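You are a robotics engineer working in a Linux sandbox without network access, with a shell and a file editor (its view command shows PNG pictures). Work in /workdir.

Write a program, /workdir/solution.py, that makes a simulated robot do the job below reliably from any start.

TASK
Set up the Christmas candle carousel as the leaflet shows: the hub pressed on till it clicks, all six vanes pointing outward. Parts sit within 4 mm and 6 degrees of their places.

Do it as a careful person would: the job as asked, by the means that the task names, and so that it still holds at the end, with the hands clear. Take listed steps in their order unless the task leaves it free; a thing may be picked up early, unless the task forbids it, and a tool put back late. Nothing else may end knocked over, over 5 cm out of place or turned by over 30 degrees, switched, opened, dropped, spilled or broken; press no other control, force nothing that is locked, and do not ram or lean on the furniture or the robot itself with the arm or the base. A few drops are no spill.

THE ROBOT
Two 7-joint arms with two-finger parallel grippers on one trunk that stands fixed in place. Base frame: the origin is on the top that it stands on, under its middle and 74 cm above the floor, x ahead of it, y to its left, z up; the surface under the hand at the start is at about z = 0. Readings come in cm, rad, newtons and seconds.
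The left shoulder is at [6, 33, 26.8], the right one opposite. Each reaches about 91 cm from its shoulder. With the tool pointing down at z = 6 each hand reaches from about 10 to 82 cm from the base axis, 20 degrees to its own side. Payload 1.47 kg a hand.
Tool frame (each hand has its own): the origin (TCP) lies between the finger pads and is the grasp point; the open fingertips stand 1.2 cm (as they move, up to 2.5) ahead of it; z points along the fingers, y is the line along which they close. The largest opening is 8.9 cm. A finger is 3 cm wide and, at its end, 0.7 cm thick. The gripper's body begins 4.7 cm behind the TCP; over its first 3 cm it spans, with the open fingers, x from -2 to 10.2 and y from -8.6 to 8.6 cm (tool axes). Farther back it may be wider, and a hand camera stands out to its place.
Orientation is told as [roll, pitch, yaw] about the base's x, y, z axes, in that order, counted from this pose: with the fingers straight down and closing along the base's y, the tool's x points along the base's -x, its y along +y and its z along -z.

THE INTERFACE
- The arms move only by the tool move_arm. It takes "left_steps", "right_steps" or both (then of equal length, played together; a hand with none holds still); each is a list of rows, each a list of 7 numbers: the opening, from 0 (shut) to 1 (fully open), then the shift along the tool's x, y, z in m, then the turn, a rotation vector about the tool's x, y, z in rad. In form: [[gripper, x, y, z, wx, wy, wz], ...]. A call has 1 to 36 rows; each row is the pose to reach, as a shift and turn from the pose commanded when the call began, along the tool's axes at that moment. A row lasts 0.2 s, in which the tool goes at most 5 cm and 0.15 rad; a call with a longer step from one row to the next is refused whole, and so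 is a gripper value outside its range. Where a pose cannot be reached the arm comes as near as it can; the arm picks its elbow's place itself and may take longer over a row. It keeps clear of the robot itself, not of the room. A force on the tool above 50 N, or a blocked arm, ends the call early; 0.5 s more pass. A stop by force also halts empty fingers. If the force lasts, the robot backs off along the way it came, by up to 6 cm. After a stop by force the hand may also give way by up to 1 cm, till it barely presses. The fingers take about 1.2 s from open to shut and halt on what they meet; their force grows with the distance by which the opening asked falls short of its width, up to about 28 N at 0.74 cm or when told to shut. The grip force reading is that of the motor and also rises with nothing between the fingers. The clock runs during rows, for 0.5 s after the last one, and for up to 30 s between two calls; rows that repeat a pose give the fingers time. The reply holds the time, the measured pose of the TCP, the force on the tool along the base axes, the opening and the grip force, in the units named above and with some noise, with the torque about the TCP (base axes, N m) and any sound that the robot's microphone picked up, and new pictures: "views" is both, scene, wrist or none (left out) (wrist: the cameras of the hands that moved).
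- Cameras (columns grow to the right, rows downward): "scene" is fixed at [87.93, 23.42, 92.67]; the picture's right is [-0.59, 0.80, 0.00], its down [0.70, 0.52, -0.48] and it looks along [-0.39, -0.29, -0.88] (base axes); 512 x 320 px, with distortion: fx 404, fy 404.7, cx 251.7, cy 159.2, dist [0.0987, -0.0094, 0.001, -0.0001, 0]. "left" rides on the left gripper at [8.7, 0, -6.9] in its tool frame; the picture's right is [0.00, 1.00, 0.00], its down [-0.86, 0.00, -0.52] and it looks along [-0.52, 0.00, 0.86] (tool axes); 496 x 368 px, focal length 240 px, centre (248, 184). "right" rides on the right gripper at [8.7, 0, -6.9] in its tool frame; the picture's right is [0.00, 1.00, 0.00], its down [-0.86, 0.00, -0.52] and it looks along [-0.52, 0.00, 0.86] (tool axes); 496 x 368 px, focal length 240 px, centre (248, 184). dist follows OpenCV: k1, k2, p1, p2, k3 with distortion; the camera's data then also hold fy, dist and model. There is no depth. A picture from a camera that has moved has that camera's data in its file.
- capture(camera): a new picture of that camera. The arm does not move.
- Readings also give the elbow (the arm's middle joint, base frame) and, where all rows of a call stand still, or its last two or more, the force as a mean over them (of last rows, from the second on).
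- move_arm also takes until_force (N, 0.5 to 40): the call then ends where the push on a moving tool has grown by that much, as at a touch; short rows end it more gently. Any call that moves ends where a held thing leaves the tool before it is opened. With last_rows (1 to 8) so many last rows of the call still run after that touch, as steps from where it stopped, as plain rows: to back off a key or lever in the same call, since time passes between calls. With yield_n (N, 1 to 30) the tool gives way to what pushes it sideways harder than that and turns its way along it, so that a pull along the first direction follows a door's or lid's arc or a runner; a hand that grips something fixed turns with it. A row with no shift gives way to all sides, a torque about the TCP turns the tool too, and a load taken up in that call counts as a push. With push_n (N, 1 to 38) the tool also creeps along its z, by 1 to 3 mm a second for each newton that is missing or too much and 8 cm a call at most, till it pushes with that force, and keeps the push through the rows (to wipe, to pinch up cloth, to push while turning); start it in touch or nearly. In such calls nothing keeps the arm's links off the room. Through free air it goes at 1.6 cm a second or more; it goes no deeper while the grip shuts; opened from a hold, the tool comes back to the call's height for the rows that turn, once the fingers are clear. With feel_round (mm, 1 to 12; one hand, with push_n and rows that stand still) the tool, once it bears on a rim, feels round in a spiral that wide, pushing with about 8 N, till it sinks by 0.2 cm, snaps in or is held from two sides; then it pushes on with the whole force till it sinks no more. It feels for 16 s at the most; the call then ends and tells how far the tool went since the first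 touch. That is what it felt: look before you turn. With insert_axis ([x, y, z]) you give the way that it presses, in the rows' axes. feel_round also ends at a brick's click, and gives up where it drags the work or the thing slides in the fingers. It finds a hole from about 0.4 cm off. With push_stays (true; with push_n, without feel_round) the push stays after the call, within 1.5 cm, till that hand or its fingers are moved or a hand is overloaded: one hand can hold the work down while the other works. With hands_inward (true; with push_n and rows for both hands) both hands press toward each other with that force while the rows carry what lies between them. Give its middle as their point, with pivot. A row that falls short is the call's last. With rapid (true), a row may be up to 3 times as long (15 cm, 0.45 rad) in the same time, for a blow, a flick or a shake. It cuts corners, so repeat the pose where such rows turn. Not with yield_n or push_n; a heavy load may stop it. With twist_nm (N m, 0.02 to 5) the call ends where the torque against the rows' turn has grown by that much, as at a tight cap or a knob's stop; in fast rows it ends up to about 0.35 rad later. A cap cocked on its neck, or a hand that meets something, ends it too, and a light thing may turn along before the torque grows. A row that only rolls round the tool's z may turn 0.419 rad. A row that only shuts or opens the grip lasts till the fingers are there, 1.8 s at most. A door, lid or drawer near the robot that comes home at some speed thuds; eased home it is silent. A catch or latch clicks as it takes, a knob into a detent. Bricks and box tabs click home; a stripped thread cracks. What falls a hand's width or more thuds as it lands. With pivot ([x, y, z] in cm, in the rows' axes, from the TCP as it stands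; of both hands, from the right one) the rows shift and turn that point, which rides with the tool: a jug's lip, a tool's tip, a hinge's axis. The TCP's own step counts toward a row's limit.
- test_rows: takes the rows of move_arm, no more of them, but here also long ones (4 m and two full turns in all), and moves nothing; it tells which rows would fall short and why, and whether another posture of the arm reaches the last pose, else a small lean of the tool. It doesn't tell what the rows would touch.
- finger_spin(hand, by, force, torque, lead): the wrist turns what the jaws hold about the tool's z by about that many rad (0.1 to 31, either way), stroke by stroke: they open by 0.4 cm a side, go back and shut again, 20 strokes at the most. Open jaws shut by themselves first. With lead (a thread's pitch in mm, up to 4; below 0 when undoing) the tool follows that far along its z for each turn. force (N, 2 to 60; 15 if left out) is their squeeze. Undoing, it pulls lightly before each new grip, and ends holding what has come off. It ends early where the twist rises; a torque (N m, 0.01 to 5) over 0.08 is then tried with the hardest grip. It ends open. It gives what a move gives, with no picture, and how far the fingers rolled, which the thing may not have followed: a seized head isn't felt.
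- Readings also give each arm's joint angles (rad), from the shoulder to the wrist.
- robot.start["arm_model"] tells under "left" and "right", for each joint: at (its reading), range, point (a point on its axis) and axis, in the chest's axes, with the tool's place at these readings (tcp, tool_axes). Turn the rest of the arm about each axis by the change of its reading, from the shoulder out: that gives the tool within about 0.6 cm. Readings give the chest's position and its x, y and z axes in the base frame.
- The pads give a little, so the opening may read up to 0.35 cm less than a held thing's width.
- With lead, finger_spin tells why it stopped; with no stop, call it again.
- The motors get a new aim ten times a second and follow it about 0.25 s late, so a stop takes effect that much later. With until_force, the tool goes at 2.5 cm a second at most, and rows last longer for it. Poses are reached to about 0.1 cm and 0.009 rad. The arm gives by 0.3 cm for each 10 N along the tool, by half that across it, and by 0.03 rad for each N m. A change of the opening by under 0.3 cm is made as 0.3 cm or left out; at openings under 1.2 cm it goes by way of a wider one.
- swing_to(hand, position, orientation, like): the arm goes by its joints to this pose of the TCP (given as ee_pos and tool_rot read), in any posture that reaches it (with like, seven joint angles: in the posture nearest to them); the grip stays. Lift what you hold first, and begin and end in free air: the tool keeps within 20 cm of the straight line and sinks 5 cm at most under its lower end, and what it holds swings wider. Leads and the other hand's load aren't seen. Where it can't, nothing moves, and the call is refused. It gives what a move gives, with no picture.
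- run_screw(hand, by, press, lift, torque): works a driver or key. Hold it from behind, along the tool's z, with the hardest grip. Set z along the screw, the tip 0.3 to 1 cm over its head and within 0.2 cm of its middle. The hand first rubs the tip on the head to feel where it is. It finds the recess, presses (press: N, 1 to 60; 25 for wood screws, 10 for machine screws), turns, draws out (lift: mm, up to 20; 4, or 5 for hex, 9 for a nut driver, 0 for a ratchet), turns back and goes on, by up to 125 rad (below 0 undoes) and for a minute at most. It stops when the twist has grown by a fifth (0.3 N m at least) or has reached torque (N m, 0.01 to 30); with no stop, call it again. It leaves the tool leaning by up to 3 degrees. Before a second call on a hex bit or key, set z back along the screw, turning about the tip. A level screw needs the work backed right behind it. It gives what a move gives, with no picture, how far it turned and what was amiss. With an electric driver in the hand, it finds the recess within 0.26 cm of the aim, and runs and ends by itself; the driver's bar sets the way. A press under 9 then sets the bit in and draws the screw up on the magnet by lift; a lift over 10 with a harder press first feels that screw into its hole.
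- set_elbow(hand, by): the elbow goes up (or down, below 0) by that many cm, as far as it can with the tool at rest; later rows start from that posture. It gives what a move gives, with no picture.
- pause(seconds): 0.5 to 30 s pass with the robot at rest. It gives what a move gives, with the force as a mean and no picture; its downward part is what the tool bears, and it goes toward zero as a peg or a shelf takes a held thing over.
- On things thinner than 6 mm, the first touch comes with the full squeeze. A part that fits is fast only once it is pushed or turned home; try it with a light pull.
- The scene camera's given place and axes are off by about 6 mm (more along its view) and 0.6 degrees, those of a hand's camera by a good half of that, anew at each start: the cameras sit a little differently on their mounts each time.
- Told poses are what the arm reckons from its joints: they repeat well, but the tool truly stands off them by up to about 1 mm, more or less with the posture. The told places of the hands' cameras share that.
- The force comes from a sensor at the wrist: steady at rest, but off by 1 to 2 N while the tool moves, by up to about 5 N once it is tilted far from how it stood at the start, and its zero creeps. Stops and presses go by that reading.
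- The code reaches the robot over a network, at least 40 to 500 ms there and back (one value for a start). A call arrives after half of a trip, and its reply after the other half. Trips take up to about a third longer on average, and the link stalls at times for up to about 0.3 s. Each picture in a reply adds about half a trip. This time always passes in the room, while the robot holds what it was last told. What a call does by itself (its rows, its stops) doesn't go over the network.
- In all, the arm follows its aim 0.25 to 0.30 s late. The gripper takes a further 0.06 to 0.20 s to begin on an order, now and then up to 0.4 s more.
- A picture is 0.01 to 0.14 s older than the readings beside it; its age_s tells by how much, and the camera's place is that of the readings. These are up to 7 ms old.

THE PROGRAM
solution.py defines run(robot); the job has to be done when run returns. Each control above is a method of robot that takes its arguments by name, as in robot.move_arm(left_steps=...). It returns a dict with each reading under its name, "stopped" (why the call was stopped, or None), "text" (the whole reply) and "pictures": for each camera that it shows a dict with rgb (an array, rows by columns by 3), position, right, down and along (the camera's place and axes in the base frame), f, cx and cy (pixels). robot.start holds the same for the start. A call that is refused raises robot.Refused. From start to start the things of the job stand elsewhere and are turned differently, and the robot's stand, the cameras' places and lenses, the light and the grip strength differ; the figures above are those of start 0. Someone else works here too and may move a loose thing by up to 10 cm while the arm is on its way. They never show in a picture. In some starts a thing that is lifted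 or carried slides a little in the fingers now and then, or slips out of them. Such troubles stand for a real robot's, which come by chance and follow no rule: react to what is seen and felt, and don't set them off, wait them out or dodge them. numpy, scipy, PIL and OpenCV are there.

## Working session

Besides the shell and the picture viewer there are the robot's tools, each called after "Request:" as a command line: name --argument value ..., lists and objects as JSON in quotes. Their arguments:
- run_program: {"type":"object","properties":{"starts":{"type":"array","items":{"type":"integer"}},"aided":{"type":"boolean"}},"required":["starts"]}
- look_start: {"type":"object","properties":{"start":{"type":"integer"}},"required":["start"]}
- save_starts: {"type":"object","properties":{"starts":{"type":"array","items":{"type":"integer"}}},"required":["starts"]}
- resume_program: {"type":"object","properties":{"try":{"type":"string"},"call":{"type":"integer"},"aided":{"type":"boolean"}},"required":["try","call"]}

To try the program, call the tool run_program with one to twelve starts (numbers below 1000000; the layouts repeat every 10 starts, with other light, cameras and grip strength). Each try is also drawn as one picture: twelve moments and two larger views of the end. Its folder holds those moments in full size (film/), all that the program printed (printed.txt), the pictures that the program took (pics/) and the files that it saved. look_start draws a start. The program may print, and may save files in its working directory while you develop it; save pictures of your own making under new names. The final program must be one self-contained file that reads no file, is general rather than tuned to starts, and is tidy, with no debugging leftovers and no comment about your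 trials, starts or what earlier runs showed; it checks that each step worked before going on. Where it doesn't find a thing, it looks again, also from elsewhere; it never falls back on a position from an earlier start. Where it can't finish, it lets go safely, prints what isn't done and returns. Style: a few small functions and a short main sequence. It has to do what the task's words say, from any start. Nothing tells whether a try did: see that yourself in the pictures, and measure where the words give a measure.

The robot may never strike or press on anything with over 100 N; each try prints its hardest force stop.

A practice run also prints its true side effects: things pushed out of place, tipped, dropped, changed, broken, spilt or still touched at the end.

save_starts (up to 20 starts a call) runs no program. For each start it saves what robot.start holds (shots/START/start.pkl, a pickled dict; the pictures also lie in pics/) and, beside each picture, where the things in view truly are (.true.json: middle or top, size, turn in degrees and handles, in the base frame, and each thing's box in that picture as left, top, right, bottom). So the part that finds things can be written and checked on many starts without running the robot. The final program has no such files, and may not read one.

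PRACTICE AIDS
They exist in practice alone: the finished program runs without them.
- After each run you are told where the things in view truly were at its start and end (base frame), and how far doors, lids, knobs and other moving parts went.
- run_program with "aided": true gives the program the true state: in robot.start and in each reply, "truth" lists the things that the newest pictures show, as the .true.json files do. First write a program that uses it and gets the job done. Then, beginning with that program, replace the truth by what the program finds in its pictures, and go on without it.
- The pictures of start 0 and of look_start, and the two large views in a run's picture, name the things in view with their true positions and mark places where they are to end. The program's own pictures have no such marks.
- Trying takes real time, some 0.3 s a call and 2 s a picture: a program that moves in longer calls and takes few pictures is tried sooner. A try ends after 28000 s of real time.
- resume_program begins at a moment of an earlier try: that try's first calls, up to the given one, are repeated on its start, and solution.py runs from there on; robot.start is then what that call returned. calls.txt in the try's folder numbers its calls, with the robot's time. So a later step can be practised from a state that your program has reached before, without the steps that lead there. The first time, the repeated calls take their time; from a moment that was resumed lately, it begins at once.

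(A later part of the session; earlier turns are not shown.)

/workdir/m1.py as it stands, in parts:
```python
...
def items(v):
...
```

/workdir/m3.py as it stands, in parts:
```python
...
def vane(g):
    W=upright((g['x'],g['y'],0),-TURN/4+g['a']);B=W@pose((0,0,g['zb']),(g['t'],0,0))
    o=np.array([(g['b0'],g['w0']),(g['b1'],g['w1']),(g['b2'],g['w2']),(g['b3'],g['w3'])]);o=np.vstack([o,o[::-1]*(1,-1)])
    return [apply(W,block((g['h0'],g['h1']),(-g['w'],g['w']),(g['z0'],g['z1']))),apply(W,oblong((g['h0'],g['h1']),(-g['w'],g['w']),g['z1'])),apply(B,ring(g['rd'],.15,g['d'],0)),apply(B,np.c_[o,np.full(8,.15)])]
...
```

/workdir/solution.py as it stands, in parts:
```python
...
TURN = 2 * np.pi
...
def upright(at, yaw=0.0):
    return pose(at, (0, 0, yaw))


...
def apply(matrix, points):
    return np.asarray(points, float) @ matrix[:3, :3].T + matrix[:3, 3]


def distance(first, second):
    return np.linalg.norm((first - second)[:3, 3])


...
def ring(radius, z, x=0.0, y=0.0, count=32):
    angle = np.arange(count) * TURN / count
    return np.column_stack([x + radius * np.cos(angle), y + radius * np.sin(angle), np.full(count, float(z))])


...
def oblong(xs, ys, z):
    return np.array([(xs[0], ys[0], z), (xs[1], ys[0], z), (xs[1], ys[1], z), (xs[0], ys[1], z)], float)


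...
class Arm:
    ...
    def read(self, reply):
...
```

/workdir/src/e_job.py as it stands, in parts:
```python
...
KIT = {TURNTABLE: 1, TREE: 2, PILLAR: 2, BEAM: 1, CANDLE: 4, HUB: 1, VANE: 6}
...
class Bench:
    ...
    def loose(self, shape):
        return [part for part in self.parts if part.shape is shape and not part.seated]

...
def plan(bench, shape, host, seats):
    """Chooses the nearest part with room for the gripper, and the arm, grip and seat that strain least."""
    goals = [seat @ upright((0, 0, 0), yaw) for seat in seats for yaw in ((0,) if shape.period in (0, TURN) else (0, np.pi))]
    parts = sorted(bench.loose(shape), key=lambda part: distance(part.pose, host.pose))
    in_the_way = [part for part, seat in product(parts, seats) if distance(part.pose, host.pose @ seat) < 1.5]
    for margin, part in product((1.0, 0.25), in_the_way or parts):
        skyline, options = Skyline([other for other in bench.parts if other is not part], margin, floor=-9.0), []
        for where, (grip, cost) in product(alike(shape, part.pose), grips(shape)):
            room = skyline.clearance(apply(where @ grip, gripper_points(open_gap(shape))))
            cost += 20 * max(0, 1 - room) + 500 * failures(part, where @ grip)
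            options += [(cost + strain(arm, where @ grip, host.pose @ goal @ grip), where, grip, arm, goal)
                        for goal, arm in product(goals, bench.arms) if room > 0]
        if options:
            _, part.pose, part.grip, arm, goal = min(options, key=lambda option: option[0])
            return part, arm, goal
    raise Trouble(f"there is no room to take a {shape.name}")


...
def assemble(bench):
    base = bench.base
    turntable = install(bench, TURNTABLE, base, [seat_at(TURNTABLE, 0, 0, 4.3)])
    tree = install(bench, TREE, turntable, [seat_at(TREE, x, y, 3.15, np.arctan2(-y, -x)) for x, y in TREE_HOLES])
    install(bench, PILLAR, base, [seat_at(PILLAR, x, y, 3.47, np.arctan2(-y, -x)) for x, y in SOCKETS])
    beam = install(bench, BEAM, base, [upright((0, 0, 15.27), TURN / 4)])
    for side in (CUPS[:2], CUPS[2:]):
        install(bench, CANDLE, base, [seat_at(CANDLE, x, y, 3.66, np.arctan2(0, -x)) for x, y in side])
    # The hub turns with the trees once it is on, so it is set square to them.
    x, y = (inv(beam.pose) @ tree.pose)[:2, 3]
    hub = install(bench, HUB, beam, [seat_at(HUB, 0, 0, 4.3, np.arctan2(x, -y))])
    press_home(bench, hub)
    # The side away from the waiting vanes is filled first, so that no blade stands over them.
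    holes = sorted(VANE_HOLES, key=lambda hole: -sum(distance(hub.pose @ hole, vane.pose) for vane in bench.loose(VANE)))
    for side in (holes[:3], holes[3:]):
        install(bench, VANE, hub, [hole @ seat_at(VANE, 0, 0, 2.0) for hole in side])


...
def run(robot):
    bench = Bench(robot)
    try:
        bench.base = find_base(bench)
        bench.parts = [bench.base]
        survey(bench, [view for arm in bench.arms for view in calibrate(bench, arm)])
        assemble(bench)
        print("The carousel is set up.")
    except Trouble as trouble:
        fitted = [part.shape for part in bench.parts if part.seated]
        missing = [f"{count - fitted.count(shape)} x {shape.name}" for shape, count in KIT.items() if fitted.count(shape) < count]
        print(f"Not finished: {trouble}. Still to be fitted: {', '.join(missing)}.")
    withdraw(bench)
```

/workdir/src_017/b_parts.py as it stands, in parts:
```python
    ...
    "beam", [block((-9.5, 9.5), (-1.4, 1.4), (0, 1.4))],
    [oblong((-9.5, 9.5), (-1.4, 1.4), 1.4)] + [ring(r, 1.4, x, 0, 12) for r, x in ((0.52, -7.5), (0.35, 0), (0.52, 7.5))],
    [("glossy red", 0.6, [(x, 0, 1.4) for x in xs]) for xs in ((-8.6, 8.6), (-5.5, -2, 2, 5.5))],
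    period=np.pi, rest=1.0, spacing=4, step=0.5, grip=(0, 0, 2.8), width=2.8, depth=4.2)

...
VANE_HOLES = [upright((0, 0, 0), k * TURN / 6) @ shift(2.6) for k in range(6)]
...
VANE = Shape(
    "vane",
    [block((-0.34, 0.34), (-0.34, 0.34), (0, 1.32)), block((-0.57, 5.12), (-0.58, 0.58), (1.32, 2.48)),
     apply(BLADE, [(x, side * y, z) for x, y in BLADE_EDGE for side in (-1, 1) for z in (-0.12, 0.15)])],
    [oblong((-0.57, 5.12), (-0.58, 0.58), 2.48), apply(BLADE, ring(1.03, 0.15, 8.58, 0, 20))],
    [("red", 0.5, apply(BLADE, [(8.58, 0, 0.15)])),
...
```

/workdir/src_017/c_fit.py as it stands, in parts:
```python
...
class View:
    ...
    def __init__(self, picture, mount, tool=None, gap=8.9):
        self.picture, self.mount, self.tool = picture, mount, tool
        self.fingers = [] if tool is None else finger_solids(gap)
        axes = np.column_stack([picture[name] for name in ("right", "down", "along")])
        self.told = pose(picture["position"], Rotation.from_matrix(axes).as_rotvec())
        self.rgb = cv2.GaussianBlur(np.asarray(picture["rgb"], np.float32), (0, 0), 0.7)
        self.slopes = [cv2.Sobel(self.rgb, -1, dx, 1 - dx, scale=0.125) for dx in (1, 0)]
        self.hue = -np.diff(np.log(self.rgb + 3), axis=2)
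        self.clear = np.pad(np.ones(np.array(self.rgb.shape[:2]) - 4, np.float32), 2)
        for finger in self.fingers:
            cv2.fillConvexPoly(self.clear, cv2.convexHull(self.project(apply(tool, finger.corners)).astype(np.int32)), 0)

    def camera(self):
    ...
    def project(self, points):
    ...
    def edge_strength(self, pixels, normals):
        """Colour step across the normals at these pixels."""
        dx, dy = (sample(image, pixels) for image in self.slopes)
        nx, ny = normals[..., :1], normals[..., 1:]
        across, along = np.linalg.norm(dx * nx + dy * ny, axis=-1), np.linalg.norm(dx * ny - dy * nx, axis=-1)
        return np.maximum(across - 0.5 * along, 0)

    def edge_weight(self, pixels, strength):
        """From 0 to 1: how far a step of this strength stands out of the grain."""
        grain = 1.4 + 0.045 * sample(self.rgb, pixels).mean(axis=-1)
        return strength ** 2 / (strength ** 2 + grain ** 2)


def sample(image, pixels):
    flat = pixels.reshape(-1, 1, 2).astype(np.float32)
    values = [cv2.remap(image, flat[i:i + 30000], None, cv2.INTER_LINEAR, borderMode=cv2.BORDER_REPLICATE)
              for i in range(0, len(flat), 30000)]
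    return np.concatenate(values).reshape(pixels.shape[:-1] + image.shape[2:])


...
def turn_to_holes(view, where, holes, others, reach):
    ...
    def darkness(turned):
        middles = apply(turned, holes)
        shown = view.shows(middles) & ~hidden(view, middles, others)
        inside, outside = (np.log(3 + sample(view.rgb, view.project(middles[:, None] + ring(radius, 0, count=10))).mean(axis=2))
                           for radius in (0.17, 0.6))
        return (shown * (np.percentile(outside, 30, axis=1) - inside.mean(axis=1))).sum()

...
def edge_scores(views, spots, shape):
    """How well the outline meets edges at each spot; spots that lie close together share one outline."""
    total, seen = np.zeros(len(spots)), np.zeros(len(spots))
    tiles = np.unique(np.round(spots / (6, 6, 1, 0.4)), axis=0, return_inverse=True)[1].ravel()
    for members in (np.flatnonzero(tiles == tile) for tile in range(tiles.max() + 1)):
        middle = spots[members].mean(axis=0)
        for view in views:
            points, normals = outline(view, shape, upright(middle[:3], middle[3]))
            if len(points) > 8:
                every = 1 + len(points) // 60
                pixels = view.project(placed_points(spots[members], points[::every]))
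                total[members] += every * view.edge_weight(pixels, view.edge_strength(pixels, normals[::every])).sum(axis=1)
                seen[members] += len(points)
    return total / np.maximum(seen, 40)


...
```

```bash
cd /workdir && python3 - <<'EOF'
import re
def sub(path, old, new):
    s=open(path).read()
    assert s.count(old)==1,(path,old)
    open(path,'w').write(s.replace(old,new))
sub('src/b_parts.py','''    [oblong((-9.5, 9.5), (-1.4, 1.4), 1.4)] + [ring(r, 1.4, x, 0, 12) for r, x in ((0.52, -7.5), (0.35, 0), (0.52, 7.5))],
''','''    [oblong((-9.5, 9.5), (-1.4, 1.4), 1.4)]
    + [ring(r, 1.4, x, 0, 12) for r, x in ((0.52, -7.5), (0.35, 0), (0.52, 7.5))],
''')
sub('src/c_fit.py','''            cv2.fillConvexPoly(self.clear, cv2.convexHull(self.project(apply(tool, finger.corners)).astype(np.int32)), 0)
''','''            corners = self.project(apply(tool, finger.corners)).astype(np.int32)
            cv2.fillConvexPoly(self.clear, cv2.convexHull(corners), 0)
''')
sub('src/c_fit.py','''        inside, outside = (np.log(3 + sample(view.rgb, view.project(middles[:, None] + ring(radius, 0, count=10))).mean(axis=2))
                           for radius in (0.17, 0.6))
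''','''        rings = (view.project(middles[:, None] + ring(radius, 0, count=10)) for radius in (0.17, 0.6))
        inside, outside = (np.log(3 + sample(view.rgb, pixels).mean(axis=2)) for pixels in rings)
''')
sub('src/c_fit.py','''                total[members] += every * view.edge_weight(pixels, view.edge_strength(pixels, normals[::every])).sum(axis=1)
''','''                strength = view.edge_strength(pixels, normals[::every])
                total[members] += every * view.edge_weight(pixels, strength).sum(axis=1)
''')
sub('src/e_job.py','''    goals = [seat @ upright((0, 0, 0), yaw) for seat in seats for yaw in ((0,) if shape.period in (0, TURN) else (0, np.pi))]
''','''    yaws = (0,) if shape.period in (0, TURN) else (0, np.pi)
    goals = [seat @ upright((0, 0, 0), yaw) for seat in seats for yaw in yaws]
''')
sub('src/e_job.py','''    holes = sorted(VANE_HOLES, key=lambda hole: -sum(distance(hub.pose @ hole, vane.pose) for vane in bench.loose(VANE)))
''','''    waiting = bench.loose(VANE)
    holes = sorted(VANE_HOLES, key=lambda hole: -sum(distance(hub.pose @ hole, vane.pose) for vane in waiting))
''')
sub('src/e_job.py','''        missing = [f"{count - fitted.count(shape)} x {shape.name}" for shape, count in KIT.items() if fitted.count(shape) < count]
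''','''        lacking = {shape.name: count - fitted.count(shape) for shape, count in KIT.items()}
        missing = [f"{count} x {name}" for name, count in lacking.items() if count]
''')
EOF
./build.sh && awk 'length>120 {print FILENAME": "FNR": "length}' solution.py; python3 -m pyflakes solution.py 2>&1 | head; sed -n 1,40p fake.py
```

```text
1098 solution.py
python3.13: No module named pyflakes
"""kinematic stand-in to check the code paths and routes without the simulator"""
from dev import *
from t_find import TR
class Fake:
    class Refused(Exception): pass
    def __init__(s):
        s.start=pickle.load(open('shots/0/start.pkl','rb')); s.r=dict(s.start); s.n=0; s.t=0
    def set_elbow(s,**k): return dict(s.r,stopped=None)
    def move_arm(s,**k):
        side='left' if 'left_steps' in k else 'right'; rows=np.array(k[side+'_steps']); assert len(rows)<=36
        a=s.r[side+'_tool_rot'];P=tool_pose(s.r[side+'_ee_pos'],a[2],a[1],a[0]);last=P;sg=1 if side=='left' else -1;j=list(s.r[side+'_joint angles'])
        br=lambda T:np.arctan2(T[1,3]-33*sg,T[0,3]-6)
        stop=None
        for r in rows:
            Q=P@pose(r[1:4]*100,r[4:]);d=inv(last)@Q
            assert np.linalg.norm(d[:3,3])<5 and np.linalg.norm(turn_of(d))<.15,(d,)
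            j[6]+=sg*(wrap(heading(Q)-heading(last))-br(Q)+br(last));last=Q;s.top=max(s.top,Q[2,3]);s.j=max(s.j,abs(j[6]))
        s.r=dict(s.r,stopped=None,heard='snap' if 'push_n' in k else None);s.r[side+'_ee_pos']=Q[:3,3];s.r[side+'_joint angles']=j
        s.r[side+'_tool_rot']=Rotation.from_matrix(Q[:3,:3]@np.diag([-1,1,-1])).as_euler('xyz');s.r[side+'_finger_gap']=rows[-1,0]*8.9 or s.w
        s.n+=1;s.t+=.2*len(rows)+.8;return s.r
import dev
for dx in (0,5):
    R=Fake();R.top=R.j=0;b=Bench(R);b.base=Part(BASE,upright((46.8+dx,-13.5,1)));b.parts=[b.base]
    for S in KIT: b.parts+=[Part(S,upright((x+dx,y,S.rest),{BEAM:TURN/4,VANE:-TURN/4,HUB:TURN/4}.get(S,0))) for x,y in TR[S.name]]
    Arm.look=lambda s:None; dev.check_hold=dev.check_middle=lambda *a:None; dev.lower=lambda arm,where,n:(arm.reach(where@inv(arm.hold)),True)[1]; dev.turn_to_holes=lambda v,w,*a:w; Bench.measure=lambda s,p,*a,**k:(p.pose,1)
    if not dx: pk,rl=dev.pick,dev.release
    def pick(b,a,p): R.w=p.shape.width;pk(b,a,p);R.top=0;R.j=0;print(p.shape.name,a.side,a.pose[:3,3].round(1),'yaw',round(np.degrees(heading(a.pose))),'str',round(np.linalg.norm(a.wrist(a.pose))),'tw',round(a.twist(a.pose),1),end=' -> ')
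    def release(a): print(a.pose[:3,3].round(1),'yaw',round(np.degrees(heading(a.pose))),'str',round(np.linalg.norm(a.wrist(a.pose))),'tw',round(a.twist(a.pose),1),'top',round(R.top),'j',round(R.j,1));return rl(a)
    dev.pick,dev.release=pick,release
    assemble(b);print(R.n,R.t)
```

```bash
cd /workdir && timeout 500 python3 fake.py 2>&1 | tail -22; grep -n "truth\|open(\|import " solution.py; cp -r src src_018
```

```text
vane right [ 38.3 -44.6   9.4] yaw -90 str 35 tw 1.9 -> [ 46.8 -17.6  23.9] yaw -90 str 49 tw 1.2 top 28 j 1.5
vane right [ 58.3 -44.6   9.4] yaw -90 str 54 tw 1.8 -> [ 50.4 -15.6  23.9] yaw -30 str 52 tw 2.2 top 29 j 1.8
198 520.5999999999999
turntable left [44.3 21.7 19.3] yaw 180 str 43 tw 0.3 -> [ 51.8 -13.5  18.1] yaw 180 str 67 tw 0.8 top 30 j 0.8
tree right [58.8  4.   8.2] yaw 90 str 60 tw -2.1 -> [ 55.9 -13.5   9.3] yaw 180 str 62 tw -0.3 top 24 j 2.6
tree left [58.8 12.   8.2] yaw -90 str 54 tw 1.8 -> [ 47.7 -13.5   9.3] yaw 0 str 57 tw -2.2 top 25 j 2.3
pillar right [41.8  4.5 16.7] yaw 120 str 54 tw -1.9 -> [ 51.8 -21.   15.5] yaw 90 str 49 tw -1.8 top 34 j 2.3
pillar right [41.8 11.  16.7] yaw -120 str 59 tw 0.2 -> [51.8 -6.  15.5] yaw -90 str 55 tw 1.0 top 22 j 0.6
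beam left [65.8 15.5  6.8] yaw 90 str 62 tw -1.3 -> [ 51.8 -13.5  19.1] yaw 90 str 67 tw -0.8 top 26 j 1.3
candle right [50.3  3.4 10.2] yaw -90 str 61 tw 0.8 -> [ 58.7 -20.    9.2] yaw 180 str 60 tw -0.2 top 25 j 0.7
candle right [51.8  7.3 10.2] yaw 150 str 63 tw -1.2 -> [58.7 -7.   9.2] yaw 180 str 64 tw -0.4 top 21 j 1.7
candle left [50.  11.8 10.2] yaw 30 str 47 tw -2.1 -> [44.9 -7.   9.2] yaw 0 str 53 tw -2.3 top 20 j 2.3
candle left [51.2 16.3 10.2] yaw 30 str 46 tw -2.2 -> [ 44.9 -20.    9.2] yaw 0 str 63 tw -2.1 top 25 j 2.2
hub left [57.8 22.5  6.6] yaw 150 str 53 tw -0.3 -> [ 51.8 -13.5  21.7] yaw 90 str 68 tw -0.8 top 26 j 0.8
The hub has clicked.
vane right [ 53.3 -31.6   9.4] yaw 90 str 48 tw -1.6 -> [51.8 -9.4 23.8] yaw -90 str 56 tw 1.1 top 28 j 2.1
vane right [ 43.3 -31.6   9.4] yaw -90 str 38 tw 1.5 -> [ 48.2 -11.4  23.8] yaw 150 str 52 tw -1.0 top 28 j 1.4
vane right [ 63.3 -31.6   9.4] yaw 90 str 58 tw -1.6 -> [ 55.4 -11.4  23.8] yaw -150 str 58 tw 0.1 top 28 j 2.0
vane right [ 53.3 -44.6   9.4] yaw -90 str 49 tw 1.8 -> [ 48.2 -15.5  23.8] yaw -150 str 51 tw 0.1 top 28 j 1.4
vane right [ 43.3 -44.6   9.4] yaw -90 str 40 tw 1.9 -> [ 51.8 -17.6  23.8] yaw -90 str 53 tw 1.2 top 28 j 1.4
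vane right [ 63.3 -44.6   9.4] yaw -90 str 59 tw 1.8 -> [ 55.4 -15.5  23.8] yaw -30 str 57 tw 2.3 top 29 j 1.8
197 518.5999999999998
6:from itertools import product
8:import cv2
9:import numpy as np
10:from scipy.spatial import ConvexHull
11:from scipy.spatial.transform import Rotation
```

Request:
run_program --starts '[42,43,44,45,46,47,48,49,50,51,52,53]' --aided false

```text
start 42: the program ran to its end; ended at 822 s after 312 calls; force stops 0; side effects: none; picture: runs/018_start42/film.png
truly, at the start (base frame, cm): white turntable middle [39.3, 21.7, 10.0], turned 90.0 degrees; wooden fir tree middle [53.8, 4.5, 4.3], turned 90.0 degrees; wooden fir tree middle [53.8, 11.5, 4.3], turned 90.0 degrees; turned pillar middle [36.8, 4.5, 8.7], turned 90.0 degrees; turned pillar middle [36.8, 11.0, 8.7], turned 90.0 degrees; red cross beam middle [60.8, 15.5, 1.7], turned 90.0 degrees; short ivory candle middle [45.3, 3.0, 4.6], turned 90.0 degrees; short ivory candle middle [46.5, 7.5, 4.6], turned 90.0 degrees; short ivory candle middle [45.3, 12.0, 4.6], turned 90.0 degrees; short ivory candle middle [46.5, 16.5, 4.6], turned 90.0 degrees; wooden vane middle [58.3, -35.1, 4.0], turned -90.0 degrees; wooden vane middle [48.3, -35.1, 4.0], turned -90.0 degrees; wooden vane middle [38.3, -35.1, 4.0], turned -90.0 degrees; wooden vane middle [58.3, -48.1, 4.0], turned -90.0 degrees; wooden vane middle [48.3, -48.1, 4.0], turned -90.0 degrees; wooden vane middle [38.3, -48.1, 4.0], turned -90.0 degrees
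truly, at the end (base frame, cm): white turntable middle [46.8, -13.5, 11.9], turned 90.0 degrees; wooden fir tree middle [50.3, -13.5, 8.4], turned -180.0 degrees; wooden fir tree middle [43.2, -13.5, 8.4], turned 180.0 degrees; turned pillar middle [46.8, -21.0, 10.4], turned -31.0 degrees; turned pillar middle [46.8, -6.0, 10.4], turned 123.0 degrees; red cross beam middle [46.7, -13.5, 16.9], turned 90.0 degrees; short ivory candle middle [53.3, -20.0, 6.6], turned -11.0 degrees; short ivory candle middle [53.3, -7.1, 6.6], turned 150.0 degrees; short ivory candle middle [40.3, -20.0, 6.6], turned 60.0 degrees; wooden vane middle [53.4, -9.5, 21.1], turned 31.0 degrees; wooden vane middle [46.6, -5.8, 21.1], turned 91.0 degrees; wooden vane middle [40.0, -9.8, 21.1], turned 151.0 degrees; wooden vane middle [53.6, -17.3, 21.1], turned -29.0 degrees; wooden vane middle [40.2, -17.6, 21.1], turned -149.0 degrees; wooden vane middle [47.0, -21.3, 21.1], turned -89.0 degrees; green vane hub middle [46.8, -13.5, 20.9], turned 31.0 degrees
The hub has clicked.
The carousel is set up.

start 43: the program ran to its end; ended at 725 s after 304 calls; force stops 0; side effects: none; picture: runs/018_start43/film.png
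truly, at the start (base frame, cm): white turntable middle [39.3, 21.7, 10.0], turned 90.0 degrees; wooden fir tree middle [53.8, 4.5, 4.3], turned 90.0 degrees; wooden fir tree middle [53.8, 11.5, 4.3], turned 90.0 degrees; turned pillar middle [36.8, 4.5, 8.7], turned 90.0 degrees; turned pillar middle [36.8, 11.0, 8.7], turned 90.0 degrees; red cross beam middle [60.8, 15.5, 1.7], turned 90.0 degrees; short ivory candle middle [45.3, 3.0, 4.6], turned 90.0 degrees; short ivory candle middle [46.5, 7.5, 4.6], turned 90.0 degrees; short ivory candle middle [45.3, 12.0, 4.6], turned 90.0 degrees; short ivory candle middle [46.5, 16.5, 4.6], turned 90.0 degrees; wooden vane middle [58.3, -35.1, 4.0], turned -90.0 degrees; wooden vane middle [48.3, -35.1, 4.0], turned -90.0 degrees; wooden vane middle [38.3, -35.1, 4.0], turned -90.0 degrees; wooden vane middle [58.3, -48.1, 4.0], turned -90.0 degrees; wooden vane middle [48.3, -48.1, 4.0], turned -90.0 degrees; wooden vane middle [38.3, -48.1, 4.0], turned -90.0 degrees
truly, at the end (base frame, cm): white turntable middle [46.8, -13.5, 11.9], turned 91.0 degrees; wooden fir tree middle [50.4, -13.4, 8.4], turned -179.0 degrees; wooden fir tree middle [43.2, -13.5, 8.4], turned -180.0 degrees; turned pillar middle [46.8, -21.0, 10.4], turned 60.0 degrees; turned pillar middle [46.8, -6.0, 10.4], turned 120.0 degrees; red cross beam middle [46.8, -13.5, 16.9], turned 90.0 degrees; short ivory candle middle [53.3, -20.0, 6.6], turned 0.0 degrees; short ivory candle middle [53.3, -7.0, 6.6], turned 150.0 degrees; short ivory candle middle [40.3, -7.0, 6.6], turned 60.0 degrees; short ivory candle middle [40.3, -20.0, 6.6], turned 60.0 degrees; wooden vane middle [53.5, -9.6, 21.1], turned 30.0 degrees; wooden vane middle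 [46.8, -5.8, 21.1], turned 90.0 degrees; wooden vane middle [40.1, -9.6, 21.1], turned 150.0 degrees; wooden vane middle [53.5, -17.4, 21.1], turned -30.0 degrees; wooden vane middle [40.1, -17.4, 21.1], turned -150.0 degrees; wooden vane middle [46.9, -21.3, 21.1], turned -90.0 degrees
The hub has clicked.
The carousel is set up.

start 44: the program ran to its end; ended at 787 s after 298 calls; force stops 0; side effects: none; picture: runs/018_start44/film.png
truly, at the start (base frame, cm): white turntable middle [39.3, 21.7, 10.0], turned 90.0 degrees; wooden fir tree middle [53.8, 4.5, 4.3], turned 90.0 degrees; wooden fir tree middle [53.8, 11.5, 4.3], turned 90.0 degrees; turned pillar middle [36.8, 4.5, 8.7], turned 90.0 degrees; turned pillar middle [36.8, 11.0, 8.7], turned 90.0 degrees; red cross beam middle [60.8, 15.5, 1.7], turned 90.0 degrees; short ivory candle middle [45.3, 3.0, 4.6], turned 90.0 degrees; short ivory candle middle [46.5, 7.5, 4.6], turned 90.0 degrees; short ivory candle middle [45.3, 12.0, 4.6], turned 90.0 degrees; short ivory candle middle [46.5, 16.5, 4.6], turned 90.0 degrees; wooden vane middle [58.3, -35.1, 4.0], turned -90.0 degrees; wooden vane middle [48.3, -35.1, 4.0], turned -90.0 degrees; wooden vane middle [38.3, -35.1, 4.0], turned -90.0 degrees; wooden vane middle [58.3, -48.1, 4.0], turned -90.0 degrees; wooden vane middle [48.3, -48.1, 4.0], turned -90.0 degrees; wooden vane middle [38.3, -48.1, 4.0], turned -90.0 degrees
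truly, at the end (base frame, cm): white turntable middle [46.8, -13.6, 11.9], turned 90.0 degrees; wooden fir tree middle [50.3, -13.6, 8.4], turned 179.0 degrees; wooden fir tree middle [43.2, -13.5, 8.4], turned -180.0 degrees; turned pillar middle [46.7, -21.0, 10.4], turned 59.0 degrees; turned pillar middle [46.8, -6.0, 10.4], turned 120.0 degrees; red cross beam middle [46.7, -13.6, 16.9], turned 90.0 degrees; short ivory candle middle [53.2, -20.1, 6.6], turned 0.0 degrees; short ivory candle middle [53.3, -7.1, 6.6], turned 150.0 degrees; short ivory candle middle [40.2, -20.0, 6.6], turned 60.0 degrees; wooden vane middle [53.5, -9.8, 21.1], turned 29.0 degrees; wooden vane middle [46.9, -5.8, 21.1], turned 89.0 degrees; wooden vane middle [40.1, -9.6, 21.1], turned 149.0 degrees; wooden vane middle [53.4, -17.5, 21.1], turned -31.0 degrees; wooden vane middle [40.0, -17.4, 21.1], turned -151.0 degrees; wooden vane middle [46.7, -21.3, 21.1], turned -91.0 degrees; green vane hub middle [46.8, -13.6, 20.9], turned 29.0 degrees
The hub has clicked.
The carousel is set up.

start 45: the program ran to its end; ended at 850 s after 314 calls; force stops 0; side effects: none; picture: runs/018_start45/film.png
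truly, at the start (base frame, cm): white turntable middle [39.3, 21.7, 10.0], turned 90.0 degrees; wooden fir tree middle [53.8, 4.5, 4.3], turned 90.0 degrees; wooden fir tree middle [53.8, 11.5, 4.3], turned 90.0 degrees; turned pillar middle [36.8, 4.5, 8.7], turned 90.0 degrees; turned pillar middle [36.8, 11.0, 8.7], turned 90.0 degrees; red cross beam middle [60.8, 15.5, 1.7], turned 90.0 degrees; short ivory candle middle [45.3, 3.0, 4.6], turned 90.0 degrees; short ivory candle middle [46.5, 7.5, 4.6], turned 90.0 degrees; short ivory candle middle [45.3, 12.0, 4.6], turned 90.0 degrees; short ivory candle middle [46.5, 16.5, 4.6], turned 90.0 degrees; wooden vane middle [58.3, -35.1, 4.0], turned -90.0 degrees; wooden vane middle [48.3, -35.1, 4.0], turned -90.0 degrees; wooden vane middle [38.3, -35.1, 4.0], turned -90.0 degrees; wooden vane middle [58.3, -48.1, 4.0], turned -90.0 degrees; wooden vane middle [48.3, -48.1, 4.0], turned -90.0 degrees; wooden vane middle [38.3, -48.1, 4.0], turned -90.0 degrees
truly, at the end (base frame, cm): white turntable middle [46.8, -13.5, 11.9], turned 92.0 degrees; wooden fir tree middle [50.4, -13.4, 8.4], turned -180.0 degrees; wooden fir tree middle [43.2, -13.6, 8.4], turned -178.0 degrees; turned pillar middle [46.8, -21.0, 10.4], turned 60.0 degrees; turned pillar middle [46.8, -6.0, 10.4], turned 120.0 degrees; red cross beam middle [46.8, -13.5, 16.9], turned 90.0 degrees; short ivory candle middle [53.3, -20.0, 6.6], turned -14.0 degrees; short ivory candle middle [53.3, -7.0, 6.6], turned 150.0 degrees; short ivory candle middle [40.3, -7.0, 6.6], turned 59.0 degrees; short ivory candle middle [40.3, -20.0, 6.6], turned 60.0 degrees; wooden vane middle [53.4, -9.4, 21.1], turned 32.0 degrees; wooden vane middle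 [46.6, -5.8, 21.1], turned 92.0 degrees; wooden vane middle [40.0, -9.9, 21.1], turned 152.0 degrees; wooden vane middle [53.6, -17.2, 21.1], turned -28.0 degrees; wooden vane middle [40.2, -17.6, 21.1], turned -148.0 degrees; wooden vane middle [47.1, -21.3, 21.1], turned -88.0 degrees
The hub has clicked.
The carousel is set up.

start 46: the program ran to its end; ended at 806 s after 297 calls; force stops 0; side effects: none; picture: runs/018_start46/film.png
truly, at the start (base frame, cm): white turntable middle [39.3, 21.7, 10.0], turned 90.0 degrees; wooden fir tree middle [53.8, 4.5, 4.3], turned 90.0 degrees; wooden fir tree middle [53.8, 11.5, 4.3], turned 90.0 degrees; turned pillar middle [36.8, 4.5, 8.7], turned 90.0 degrees; turned pillar middle [36.8, 11.0, 8.7], turned 90.0 degrees; red cross beam middle [60.8, 15.5, 1.7], turned 90.0 degrees; short ivory candle middle [45.3, 3.0, 4.6], turned 90.0 degrees; short ivory candle middle [46.5, 7.5, 4.6], turned 90.0 degrees; short ivory candle middle [45.3, 12.0, 4.6], turned 90.0 degrees; short ivory candle middle [46.5, 16.5, 4.6], turned 90.0 degrees; wooden vane middle [58.3, -35.1, 4.0], turned -90.0 degrees; wooden vane middle [48.3, -35.1, 4.0], turned -90.0 degrees; wooden vane middle [38.3, -35.1, 4.0], turned -90.0 degrees; wooden vane middle [58.3, -48.1, 4.0], turned -90.0 degrees; wooden vane middle [48.3, -48.1, 4.0], turned -90.0 degrees; wooden vane middle [38.3, -48.1, 4.0], turned -90.0 degrees
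truly, at the end (base frame, cm): white turntable middle [46.8, -13.5, 11.9], turned 90.0 degrees; wooden fir tree middle [50.4, -13.5, 8.4], turned 180.0 degrees; wooden fir tree middle [43.2, -13.5, 8.4], turned -180.0 degrees; turned pillar middle [46.8, -21.0, 10.4], turned 59.0 degrees; turned pillar middle [46.8, -6.0, 10.4], turned 120.0 degrees; red cross beam middle [46.8, -13.5, 16.9], turned 90.0 degrees; short ivory candle middle [53.3, -20.0, 6.6], turned 0.0 degrees; short ivory candle middle [53.3, -7.0, 6.6], turned 150.0 degrees; short ivory candle middle [40.3, -7.0, 6.6], turned 60.0 degrees; short ivory candle middle [40.3, -20.0, 6.6], turned 60.0 degrees; wooden vane middle [53.6, -9.7, 21.1], turned 29.0 degrees; wooden vane middle [46.9, -5.8, 21.1], turned 89.0 degrees; wooden vane middle [40.2, -9.5, 21.1], turned 149.0 degrees; wooden vane middle [53.5, -17.5, 21.1], turned -31.0 degrees; wooden vane middle [40.1, -17.3, 21.1], turned -151.0 degrees; wooden vane middle [46.7, -21.3, 21.1], turned -91.0 degrees
The hub has clicked.
The carousel is set up.

start 47: the program ran to its end; ended at 813 s after 321 calls; force stops 0; side effects: none; picture: runs/018_start47/film.png
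truly, at the start (base frame, cm): white turntable middle [39.3, 21.7, 10.0], turned 90.0 degrees; wooden fir tree middle [53.8, 4.5, 4.3], turned 90.0 degrees; wooden fir tree middle [53.8, 11.5, 4.3], turned 90.0 degrees; turned pillar middle [36.8, 4.5, 8.7], turned 90.0 degrees; turned pillar middle [36.8, 11.0, 8.7], turned 90.0 degrees; red cross beam middle [60.8, 15.5, 1.7], turned 90.0 degrees; short ivory candle middle [45.3, 3.0, 4.6], turned 90.0 degrees; short ivory candle middle [46.5, 7.5, 4.6], turned 90.0 degrees; short ivory candle middle [45.3, 12.0, 4.6], turned 90.0 degrees; short ivory candle middle [46.5, 16.5, 4.6], turned 90.0 degrees; wooden vane middle [58.3, -35.1, 4.0], turned -90.0 degrees; wooden vane middle [48.3, -35.1, 4.0], turned -90.0 degrees; wooden vane middle [38.3, -35.1, 4.0], turned -90.0 degrees; wooden vane middle [58.3, -48.1, 4.0], turned -90.0 degrees; wooden vane middle [48.3, -48.1, 4.0], turned -90.0 degrees; wooden vane middle [38.3, -48.1, 4.0], turned -90.0 degrees
truly, at the end (base frame, cm): white turntable middle [46.9, -13.5, 11.9], turned 91.0 degrees; wooden fir tree middle [50.4, -13.5, 8.4], turned -180.0 degrees; wooden fir tree middle [43.3, -13.6, 8.4], turned 180.0 degrees; turned pillar middle [46.9, -21.0, 10.4], turned 60.0 degrees; turned pillar middle [46.9, -6.0, 10.4], turned 122.0 degrees; red cross beam middle [46.8, -13.5, 16.9], turned 90.0 degrees; short ivory candle middle [53.4, -20.0, 6.6], turned 0.0 degrees; short ivory candle middle [53.4, -7.0, 6.6], turned 150.0 degrees; short ivory candle middle [40.4, -20.0, 6.6], turned 60.0 degrees; wooden vane middle [53.5, -9.5, 21.1], turned 32.0 degrees; wooden vane middle [46.7, -5.8, 21.1], turned 92.0 degrees; wooden vane middle [40.1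, -9.8, 21.1], turned 152.0 degrees; wooden vane middle [53.7, -17.2, 21.1], turned -28.0 degrees; wooden vane middle [40.3, -17.6, 21.1], turned -148.0 degrees; wooden vane middle [47.1, -21.3, 21.1], turned -88.0 degrees; green vane hub middle [46.9, -13.5, 20.9], turned 32.0 degrees
Trying again: stopped in row 8 (left hand): the held thing left the tool; the commanded pose is now the measured one
The hub has clicked.
The carousel is set up.

start 48: the program ran to its end; ended at 717 s after 297 calls; force stops 0; side effects: none; picture: runs/018_start48/film.png
truly, at the start (base frame, cm): white turntable middle [39.3, 21.7, 10.0], turned 90.0 degrees; wooden fir tree middle [53.8, 4.5, 4.3], turned 90.0 degrees; wooden fir tree middle [53.8, 11.5, 4.3], turned 90.0 degrees; turned pillar middle [36.8, 4.5, 8.7], turned 90.0 degrees; turned pillar middle [36.8, 11.0, 8.7], turned 90.0 degrees; red cross beam middle [60.8, 15.5, 1.7], turned 90.0 degrees; short ivory candle middle [45.3, 3.0, 4.6], turned 90.0 degrees; short ivory candle middle [46.5, 7.5, 4.6], turned 90.0 degrees; short ivory candle middle [45.3, 12.0, 4.6], turned 90.0 degrees; short ivory candle middle [46.5, 16.5, 4.6], turned 90.0 degrees; wooden vane middle [58.3, -35.1, 4.0], turned -90.0 degrees; wooden vane middle [48.3, -35.1, 4.0], turned -90.0 degrees; wooden vane middle [38.3, -35.1, 4.0], turned -90.0 degrees; wooden vane middle [58.3, -48.1, 4.0], turned -90.0 degrees; wooden vane middle [48.3, -48.1, 4.0], turned -90.0 degrees; wooden vane middle [38.3, -48.1, 4.0], turned -90.0 degrees
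truly, at the end (base frame, cm): white turntable middle [46.8, -13.5, 11.9], turned 91.0 degrees; wooden fir tree middle [50.4, -13.5, 8.4], turned -179.0 degrees; wooden fir tree middle [43.3, -13.6, 8.4], turned 180.0 degrees; turned pillar middle [46.8, -21.0, 10.4], turned 60.0 degrees; turned pillar middle [46.8, -6.0, 10.4], turned 90.0 degrees; red cross beam middle [46.8, -13.5, 16.9], turned 90.0 degrees; short ivory candle middle [53.3, -20.0, 6.6], turned 0.0 degrees; short ivory candle middle [53.3, -7.0, 6.6], turned 150.0 degrees; short ivory candle middle [40.3, -7.0, 6.6], turned 60.0 degrees; short ivory candle middle [40.3, -20.0, 6.6], turned 60.0 degrees; wooden vane middle [53.5, -9.5, 21.1], turned 31.0 degrees; wooden vane middle [46.7, -5.8, 21.1], turned 91.0 degrees; wooden vane middle [40.1, -9.7, 21.1], turned 151.0 degrees; wooden vane middle [53.6, -17.3, 21.1], turned -29.0 degrees; wooden vane middle [40.2, -17.5, 21.1], turned -149.0 degrees; wooden vane middle [46.9, -21.3, 21.1], turned -89.0 degrees
The hub has clicked.
The carousel is set up.

start 49: the program ran to its end; ended at 778 s after 299 calls; force stops 0; side effects: none; picture: runs/018_start49/film.png
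truly, at the start (base frame, cm): white turntable middle [44.3, 21.7, 10.0], turned 90.0 degrees; wooden fir tree middle [58.8, 4.5, 4.3], turned 90.0 degrees; wooden fir tree middle [58.8, 11.5, 4.3], turned 90.0 degrees; turned pillar middle [41.8, 4.5, 8.7], turned 90.0 degrees; turned pillar middle [41.8, 11.0, 8.7], turned 90.0 degrees; red cross beam middle [65.8, 15.5, 1.7], turned 90.0 degrees; short ivory candle middle [50.3, 3.0, 4.6], turned 90.0 degrees; short ivory candle middle [51.5, 7.5, 4.6], turned 90.0 degrees; short ivory candle middle [50.3, 12.0, 4.6], turned 90.0 degrees; short ivory candle middle [51.5, 16.5, 4.6], turned 90.0 degrees; wooden vane middle [63.3, -35.1, 4.0], turned -90.0 degrees; wooden vane middle [53.3, -35.1, 4.0], turned -90.0 degrees; wooden vane middle [43.3, -35.1, 4.0], turned -90.0 degrees; wooden vane middle [63.3, -48.1, 4.0], turned -90.0 degrees; wooden vane middle [53.3, -48.1, 4.0], turned -90.0 degrees; wooden vane middle [43.3, -48.1, 4.0], turned -90.0 degrees
truly, at the end (base frame, cm): white turntable middle [51.8, -13.5, 11.9], turned 91.0 degrees; wooden fir tree middle [55.4, -13.5, 8.4], turned -179.0 degrees; wooden fir tree middle [48.2, -13.5, 8.4], turned 180.0 degrees; turned pillar middle [51.8, -21.0, 10.4], turned 59.0 degrees; turned pillar middle [51.8, -6.0, 10.4], turned 120.0 degrees; red cross beam middle [51.7, -13.5, 16.9], turned 90.0 degrees; short ivory candle middle [58.3, -20.0, 6.6], turned 0.0 degrees; short ivory candle middle [58.3, -7.1, 6.6], turned 120.0 degrees; short ivory candle middle [45.3, -7.0, 6.6], turned 30.0 degrees; short ivory candle middle [45.3, -20.0, 6.6], turned 60.0 degrees; wooden vane middle [58.4, -9.4, 21.1], turned 32.0 degrees; wooden vane middle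 [51.6, -5.8, 21.1], turned 92.0 degrees; wooden vane middle [45.0, -9.8, 21.1], turned 152.0 degrees; wooden vane middle [58.6, -17.2, 21.1], turned -28.0 degrees; wooden vane middle [45.2, -17.6, 21.1], turned -148.0 degrees; wooden vane middle [52.0, -21.3, 21.1], turned -88.0 degrees
The hub has clicked.
The carousel is set up.

start 50: the program ran to its end; ended at 728 s after 313 calls; force stops 0; side effects: none; picture: runs/018_start50/film.png
truly, at the start (base frame, cm): white turntable middle [39.3, 21.7, 10.0], turned 90.0 degrees; wooden fir tree middle [53.8, 4.5, 4.3], turned 90.0 degrees; wooden fir tree middle [53.8, 11.5, 4.3], turned 90.0 degrees; turned pillar middle [36.8, 4.5, 8.7], turned 90.0 degrees; turned pillar middle [36.8, 11.0, 8.7], turned 90.0 degrees; red cross beam middle [60.8, 15.5, 1.7], turned 90.0 degrees; short ivory candle middle [45.3, 3.0, 4.6], turned 90.0 degrees; short ivory candle middle [46.5, 7.5, 4.6], turned 90.0 degrees; short ivory candle middle [45.3, 12.0, 4.6], turned 90.0 degrees; short ivory candle middle [46.5, 16.5, 4.6], turned 90.0 degrees; wooden vane middle [58.3, -35.1, 4.0], turned -90.0 degrees; wooden vane middle [48.3, -35.1, 4.0], turned -90.0 degrees; wooden vane middle [38.3, -35.1, 4.0], turned -90.0 degrees; wooden vane middle [58.3, -48.1, 4.0], turned -90.0 degrees; wooden vane middle [48.3, -48.1, 4.0], turned -90.0 degrees; wooden vane middle [38.3, -48.1, 4.0], turned -90.0 degrees
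truly, at the end (base frame, cm): white turntable middle [46.8, -13.5, 11.9], turned 90.0 degrees; wooden fir tree middle [50.4, -13.5, 8.4], turned -179.0 degrees; wooden fir tree middle [43.3, -13.5, 8.4], turned -180.0 degrees; turned pillar middle [46.8, -21.0, 10.4], turned -31.0 degrees; turned pillar middle [46.8, -6.0, 10.4], turned 120.0 degrees; red cross beam middle [46.8, -13.5, 16.9], turned 90.0 degrees; short ivory candle middle [53.4, -20.0, 6.6], turned 0.0 degrees; short ivory candle middle [53.3, -7.0, 6.6], turned 150.0 degrees; short ivory candle middle [40.3, -7.0, 6.6], turned 60.0 degrees; short ivory candle middle [40.3, -20.0, 6.6], turned 60.0 degrees; wooden vane middle [53.5, -9.6, 21.1], turned 30.0 degrees; wooden vane middle [46.8, -5.8, 21.1], turned 90.0 degrees; wooden vane middle [40.1, -9.7, 21.1], turned 150.0 degrees; wooden vane middle [53.6, -17.4, 21.1], turned -30.0 degrees; wooden vane middle [40.2, -17.5, 21.1], turned -150.0 degrees; wooden vane middle [46.9, -21.3, 21.1], turned -90.0 degrees
Trying again: stopped in row 8 (left hand): the held thing left the tool; the commanded pose is now the measured one
The hub has clicked.
The carousel is set up.

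start 51: the program ran to its end; ended at 834 s after 299 calls; force stops 0; side effects: none; picture: runs/018_start51/film.png
truly, at the start (base frame, cm): white turntable middle [44.3, 21.7, 10.0], turned 90.0 degrees; wooden fir tree middle [58.8, 4.5, 4.3], turned 90.0 degrees; wooden fir tree middle [58.8, 11.5, 4.3], turned 90.0 degrees; turned pillar middle [41.8, 4.5, 8.7], turned 90.0 degrees; turned pillar middle [41.8, 11.0, 8.7], turned 90.0 degrees; red cross beam middle [65.8, 15.5, 1.7], turned 90.0 degrees; short ivory candle middle [50.3, 3.0, 4.6], turned 90.0 degrees; short ivory candle middle [51.5, 7.5, 4.6], turned 90.0 degrees; short ivory candle middle [50.3, 12.0, 4.6], turned 90.0 degrees; short ivory candle middle [51.5, 16.5, 4.6], turned 90.0 degrees; wooden vane middle [63.3, -35.1, 4.0], turned -90.0 degrees; wooden vane middle [53.3, -35.1, 4.0], turned -90.0 degrees; wooden vane middle [43.3, -35.1, 4.0], turned -90.0 degrees; wooden vane middle [63.3, -48.1, 4.0], turned -90.0 degrees; wooden vane middle [53.3, -48.1, 4.0], turned -90.0 degrees; wooden vane middle [43.3, -48.1, 4.0], turned -90.0 degrees
truly, at the end (base frame, cm): white turntable middle [51.8, -13.5, 11.9], turned 90.0 degrees; wooden fir tree middle [55.4, -13.5, 8.4], turned -180.0 degrees; wooden fir tree middle [48.3, -13.5, 8.4], turned 179.0 degrees; turned pillar middle [51.8, -21.0, 10.4], turned 60.0 degrees; turned pillar middle [51.8, -6.0, 10.4], turned 120.0 degrees; red cross beam middle [51.8, -13.5, 16.9], turned 90.0 degrees; short ivory candle middle [58.3, -20.0, 6.6], turned -1.0 degrees; short ivory candle middle [58.3, -7.0, 6.6], turned 122.0 degrees; short ivory candle middle [45.3, -20.0, 6.6], turned 60.0 degrees; wooden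 vane middle [58.4, -9.4, 21.1], turned 31.0 degrees; wooden vane middle [51.6, -5.7, 21.1], turned 91.0 degrees; wooden vane middle [45.0, -9.8, 21.1], turned 151.0 degrees; wooden vane middle [58.6, -17.2, 21.1], turned -29.0 degrees; wooden vane middle [45.2, -17.5, 21.1], turned -149.0 degrees; wooden vane middle [52.0, -21.2, 21.1], turned -89.0 degrees; green vane hub middle [51.8, -13.5, 20.9], turned 31.0 degrees
The hub has clicked.
The carousel is set up.

start 52: the program ran to its end; ended at 788 s after 321 calls; force stops 0; side effects: none; picture: runs/018_start52/film.png
truly, at the start (base frame, cm): white turntable middle [39.3, 21.7, 10.0], turned 90.0 degrees; wooden fir tree middle [53.8, 4.5, 4.3], turned 90.0 degrees; wooden fir tree middle [53.8, 11.5, 4.3], turned 90.0 degrees; turned pillar middle [36.8, 4.5, 8.7], turned 90.0 degrees; turned pillar middle [36.8, 11.0, 8.7], turned 90.0 degrees; red cross beam middle [60.8, 15.5, 1.7], turned 90.0 degrees; short ivory candle middle [45.3, 3.0, 4.6], turned 90.0 degrees; short ivory candle middle [46.5, 7.5, 4.6], turned 90.0 degrees; short ivory candle middle [45.3, 12.0, 4.6], turned 90.0 degrees; short ivory candle middle [46.5, 16.5, 4.6], turned 90.0 degrees; wooden vane middle [58.3, -35.1, 4.0], turned -90.0 degrees; wooden vane middle [48.3, -35.1, 4.0], turned -90.0 degrees; wooden vane middle [38.3, -35.1, 4.0], turned -90.0 degrees; wooden vane middle [58.3, -48.1, 4.0], turned -90.0 degrees; wooden vane middle [48.3, -48.1, 4.0], turned -90.0 degrees; wooden vane middle [38.3, -48.1, 4.0], turned -90.0 degrees
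truly, at the end (base frame, cm): white turntable middle [46.8, -13.5, 11.9], turned 91.0 degrees; wooden fir tree middle [50.4, -13.5, 8.4], turned -179.0 degrees; wooden fir tree middle [43.3, -13.6, 8.4], turned -179.0 degrees; turned pillar middle [46.8, -21.0, 10.4], turned 60.0 degrees; turned pillar middle [46.8, -6.0, 10.4], turned 90.0 degrees; red cross beam middle [46.8, -13.5, 16.9], turned 90.0 degrees; short ivory candle middle [53.4, -20.0, 6.6], turned 0.0 degrees; short ivory candle middle [53.3, -7.0, 6.6], turned 150.0 degrees; short ivory candle middle [40.3, -20.0, 6.6], turned 59.0 degrees; wooden vane middle [53.6, -9.7, 21.1], turned 30.0 degrees; wooden vane middle [46.9, -5.8, 21.1], turned 90.0 degrees; wooden vane middle [40.2, -9.6, 21.1], turned 150.0 degrees; wooden vane middle [53.5, -17.5, 21.1], turned -30.0 degrees; wooden vane middle [40.1, -17.4, 21.1], turned -150.0 degrees; wooden vane middle [46.8, -21.3, 21.1], turned -90.0 degrees; green vane hub middle [46.8, -13.5, 20.9], turned 30.0 degrees
The hub has clicked.
The carousel is set up.

start 53: the program ran to its end; ended at 709 s after 299 calls; force stops 0; side effects: none; picture: runs/018_start53/film.png
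truly, at the start (base frame, cm): white turntable middle [39.3, 21.7, 10.0], turned 90.0 degrees; wooden fir tree middle [53.8, 4.5, 4.3], turned 90.0 degrees; wooden fir tree middle [53.8, 11.5, 4.3], turned 90.0 degrees; turned pillar middle [36.8, 4.5, 8.7], turned 90.0 degrees; turned pillar middle [36.8, 11.0, 8.7], turned 90.0 degrees; red cross beam middle [60.8, 15.5, 1.7], turned 90.0 degrees; short ivory candle middle [45.3, 3.0, 4.6], turned 90.0 degrees; short ivory candle middle [46.5, 7.5, 4.6], turned 90.0 degrees; short ivory candle middle [45.3, 12.0, 4.6], turned 90.0 degrees; short ivory candle middle [46.5, 16.5, 4.6], turned 90.0 degrees; wooden vane middle [58.3, -35.1, 4.0], turned -90.0 degrees; wooden vane middle [48.3, -35.1, 4.0], turned -90.0 degrees; wooden vane middle [38.3, -35.1, 4.0], turned -90.0 degrees; wooden vane middle [58.3, -48.1, 4.0], turned -90.0 degrees; wooden vane middle [48.3, -48.1, 4.0], turned -90.0 degrees; wooden vane middle [38.3, -48.1, 4.0], turned -90.0 degrees
truly, at the end (base frame, cm): white turntable middle [46.8, -13.5, 11.9], turned 91.0 degrees; wooden fir tree middle [50.4, -13.5, 8.4], turned 180.0 degrees; wooden fir tree middle [43.3, -13.5, 8.4], turned -179.0 degrees; turned pillar middle [46.8, -21.0, 10.4], turned 60.0 degrees; turned pillar middle [46.8, -6.0, 10.4], turned 123.0 degrees; red cross beam middle [46.8, -13.5, 16.9], turned 90.0 degrees; short ivory candle middle [53.3, -20.0, 6.6], turned 0.0 degrees; short ivory candle middle [53.3, -7.0, 6.6], turned 150.0 degrees; short ivory candle middle [40.3, -7.0, 6.6], turned 60.0 degrees; short ivory candle middle [40.3, -20.0, 6.6], turned 60.0 degrees; wooden vane middle [53.6, -9.7, 21.1], turned 29.0 degrees; wooden vane middle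 [46.9, -5.8, 21.1], turned 89.0 degrees; wooden vane middle [40.2, -9.5, 21.1], turned 149.0 degrees; wooden vane middle [53.5, -17.5, 21.1], turned -31.0 degrees; wooden vane middle [40.1, -17.3, 21.1], turned -151.0 degrees; wooden vane middle [46.8, -21.3, 21.1], turned -91.0 degrees
The hub has clicked.
The carousel is set up.
```

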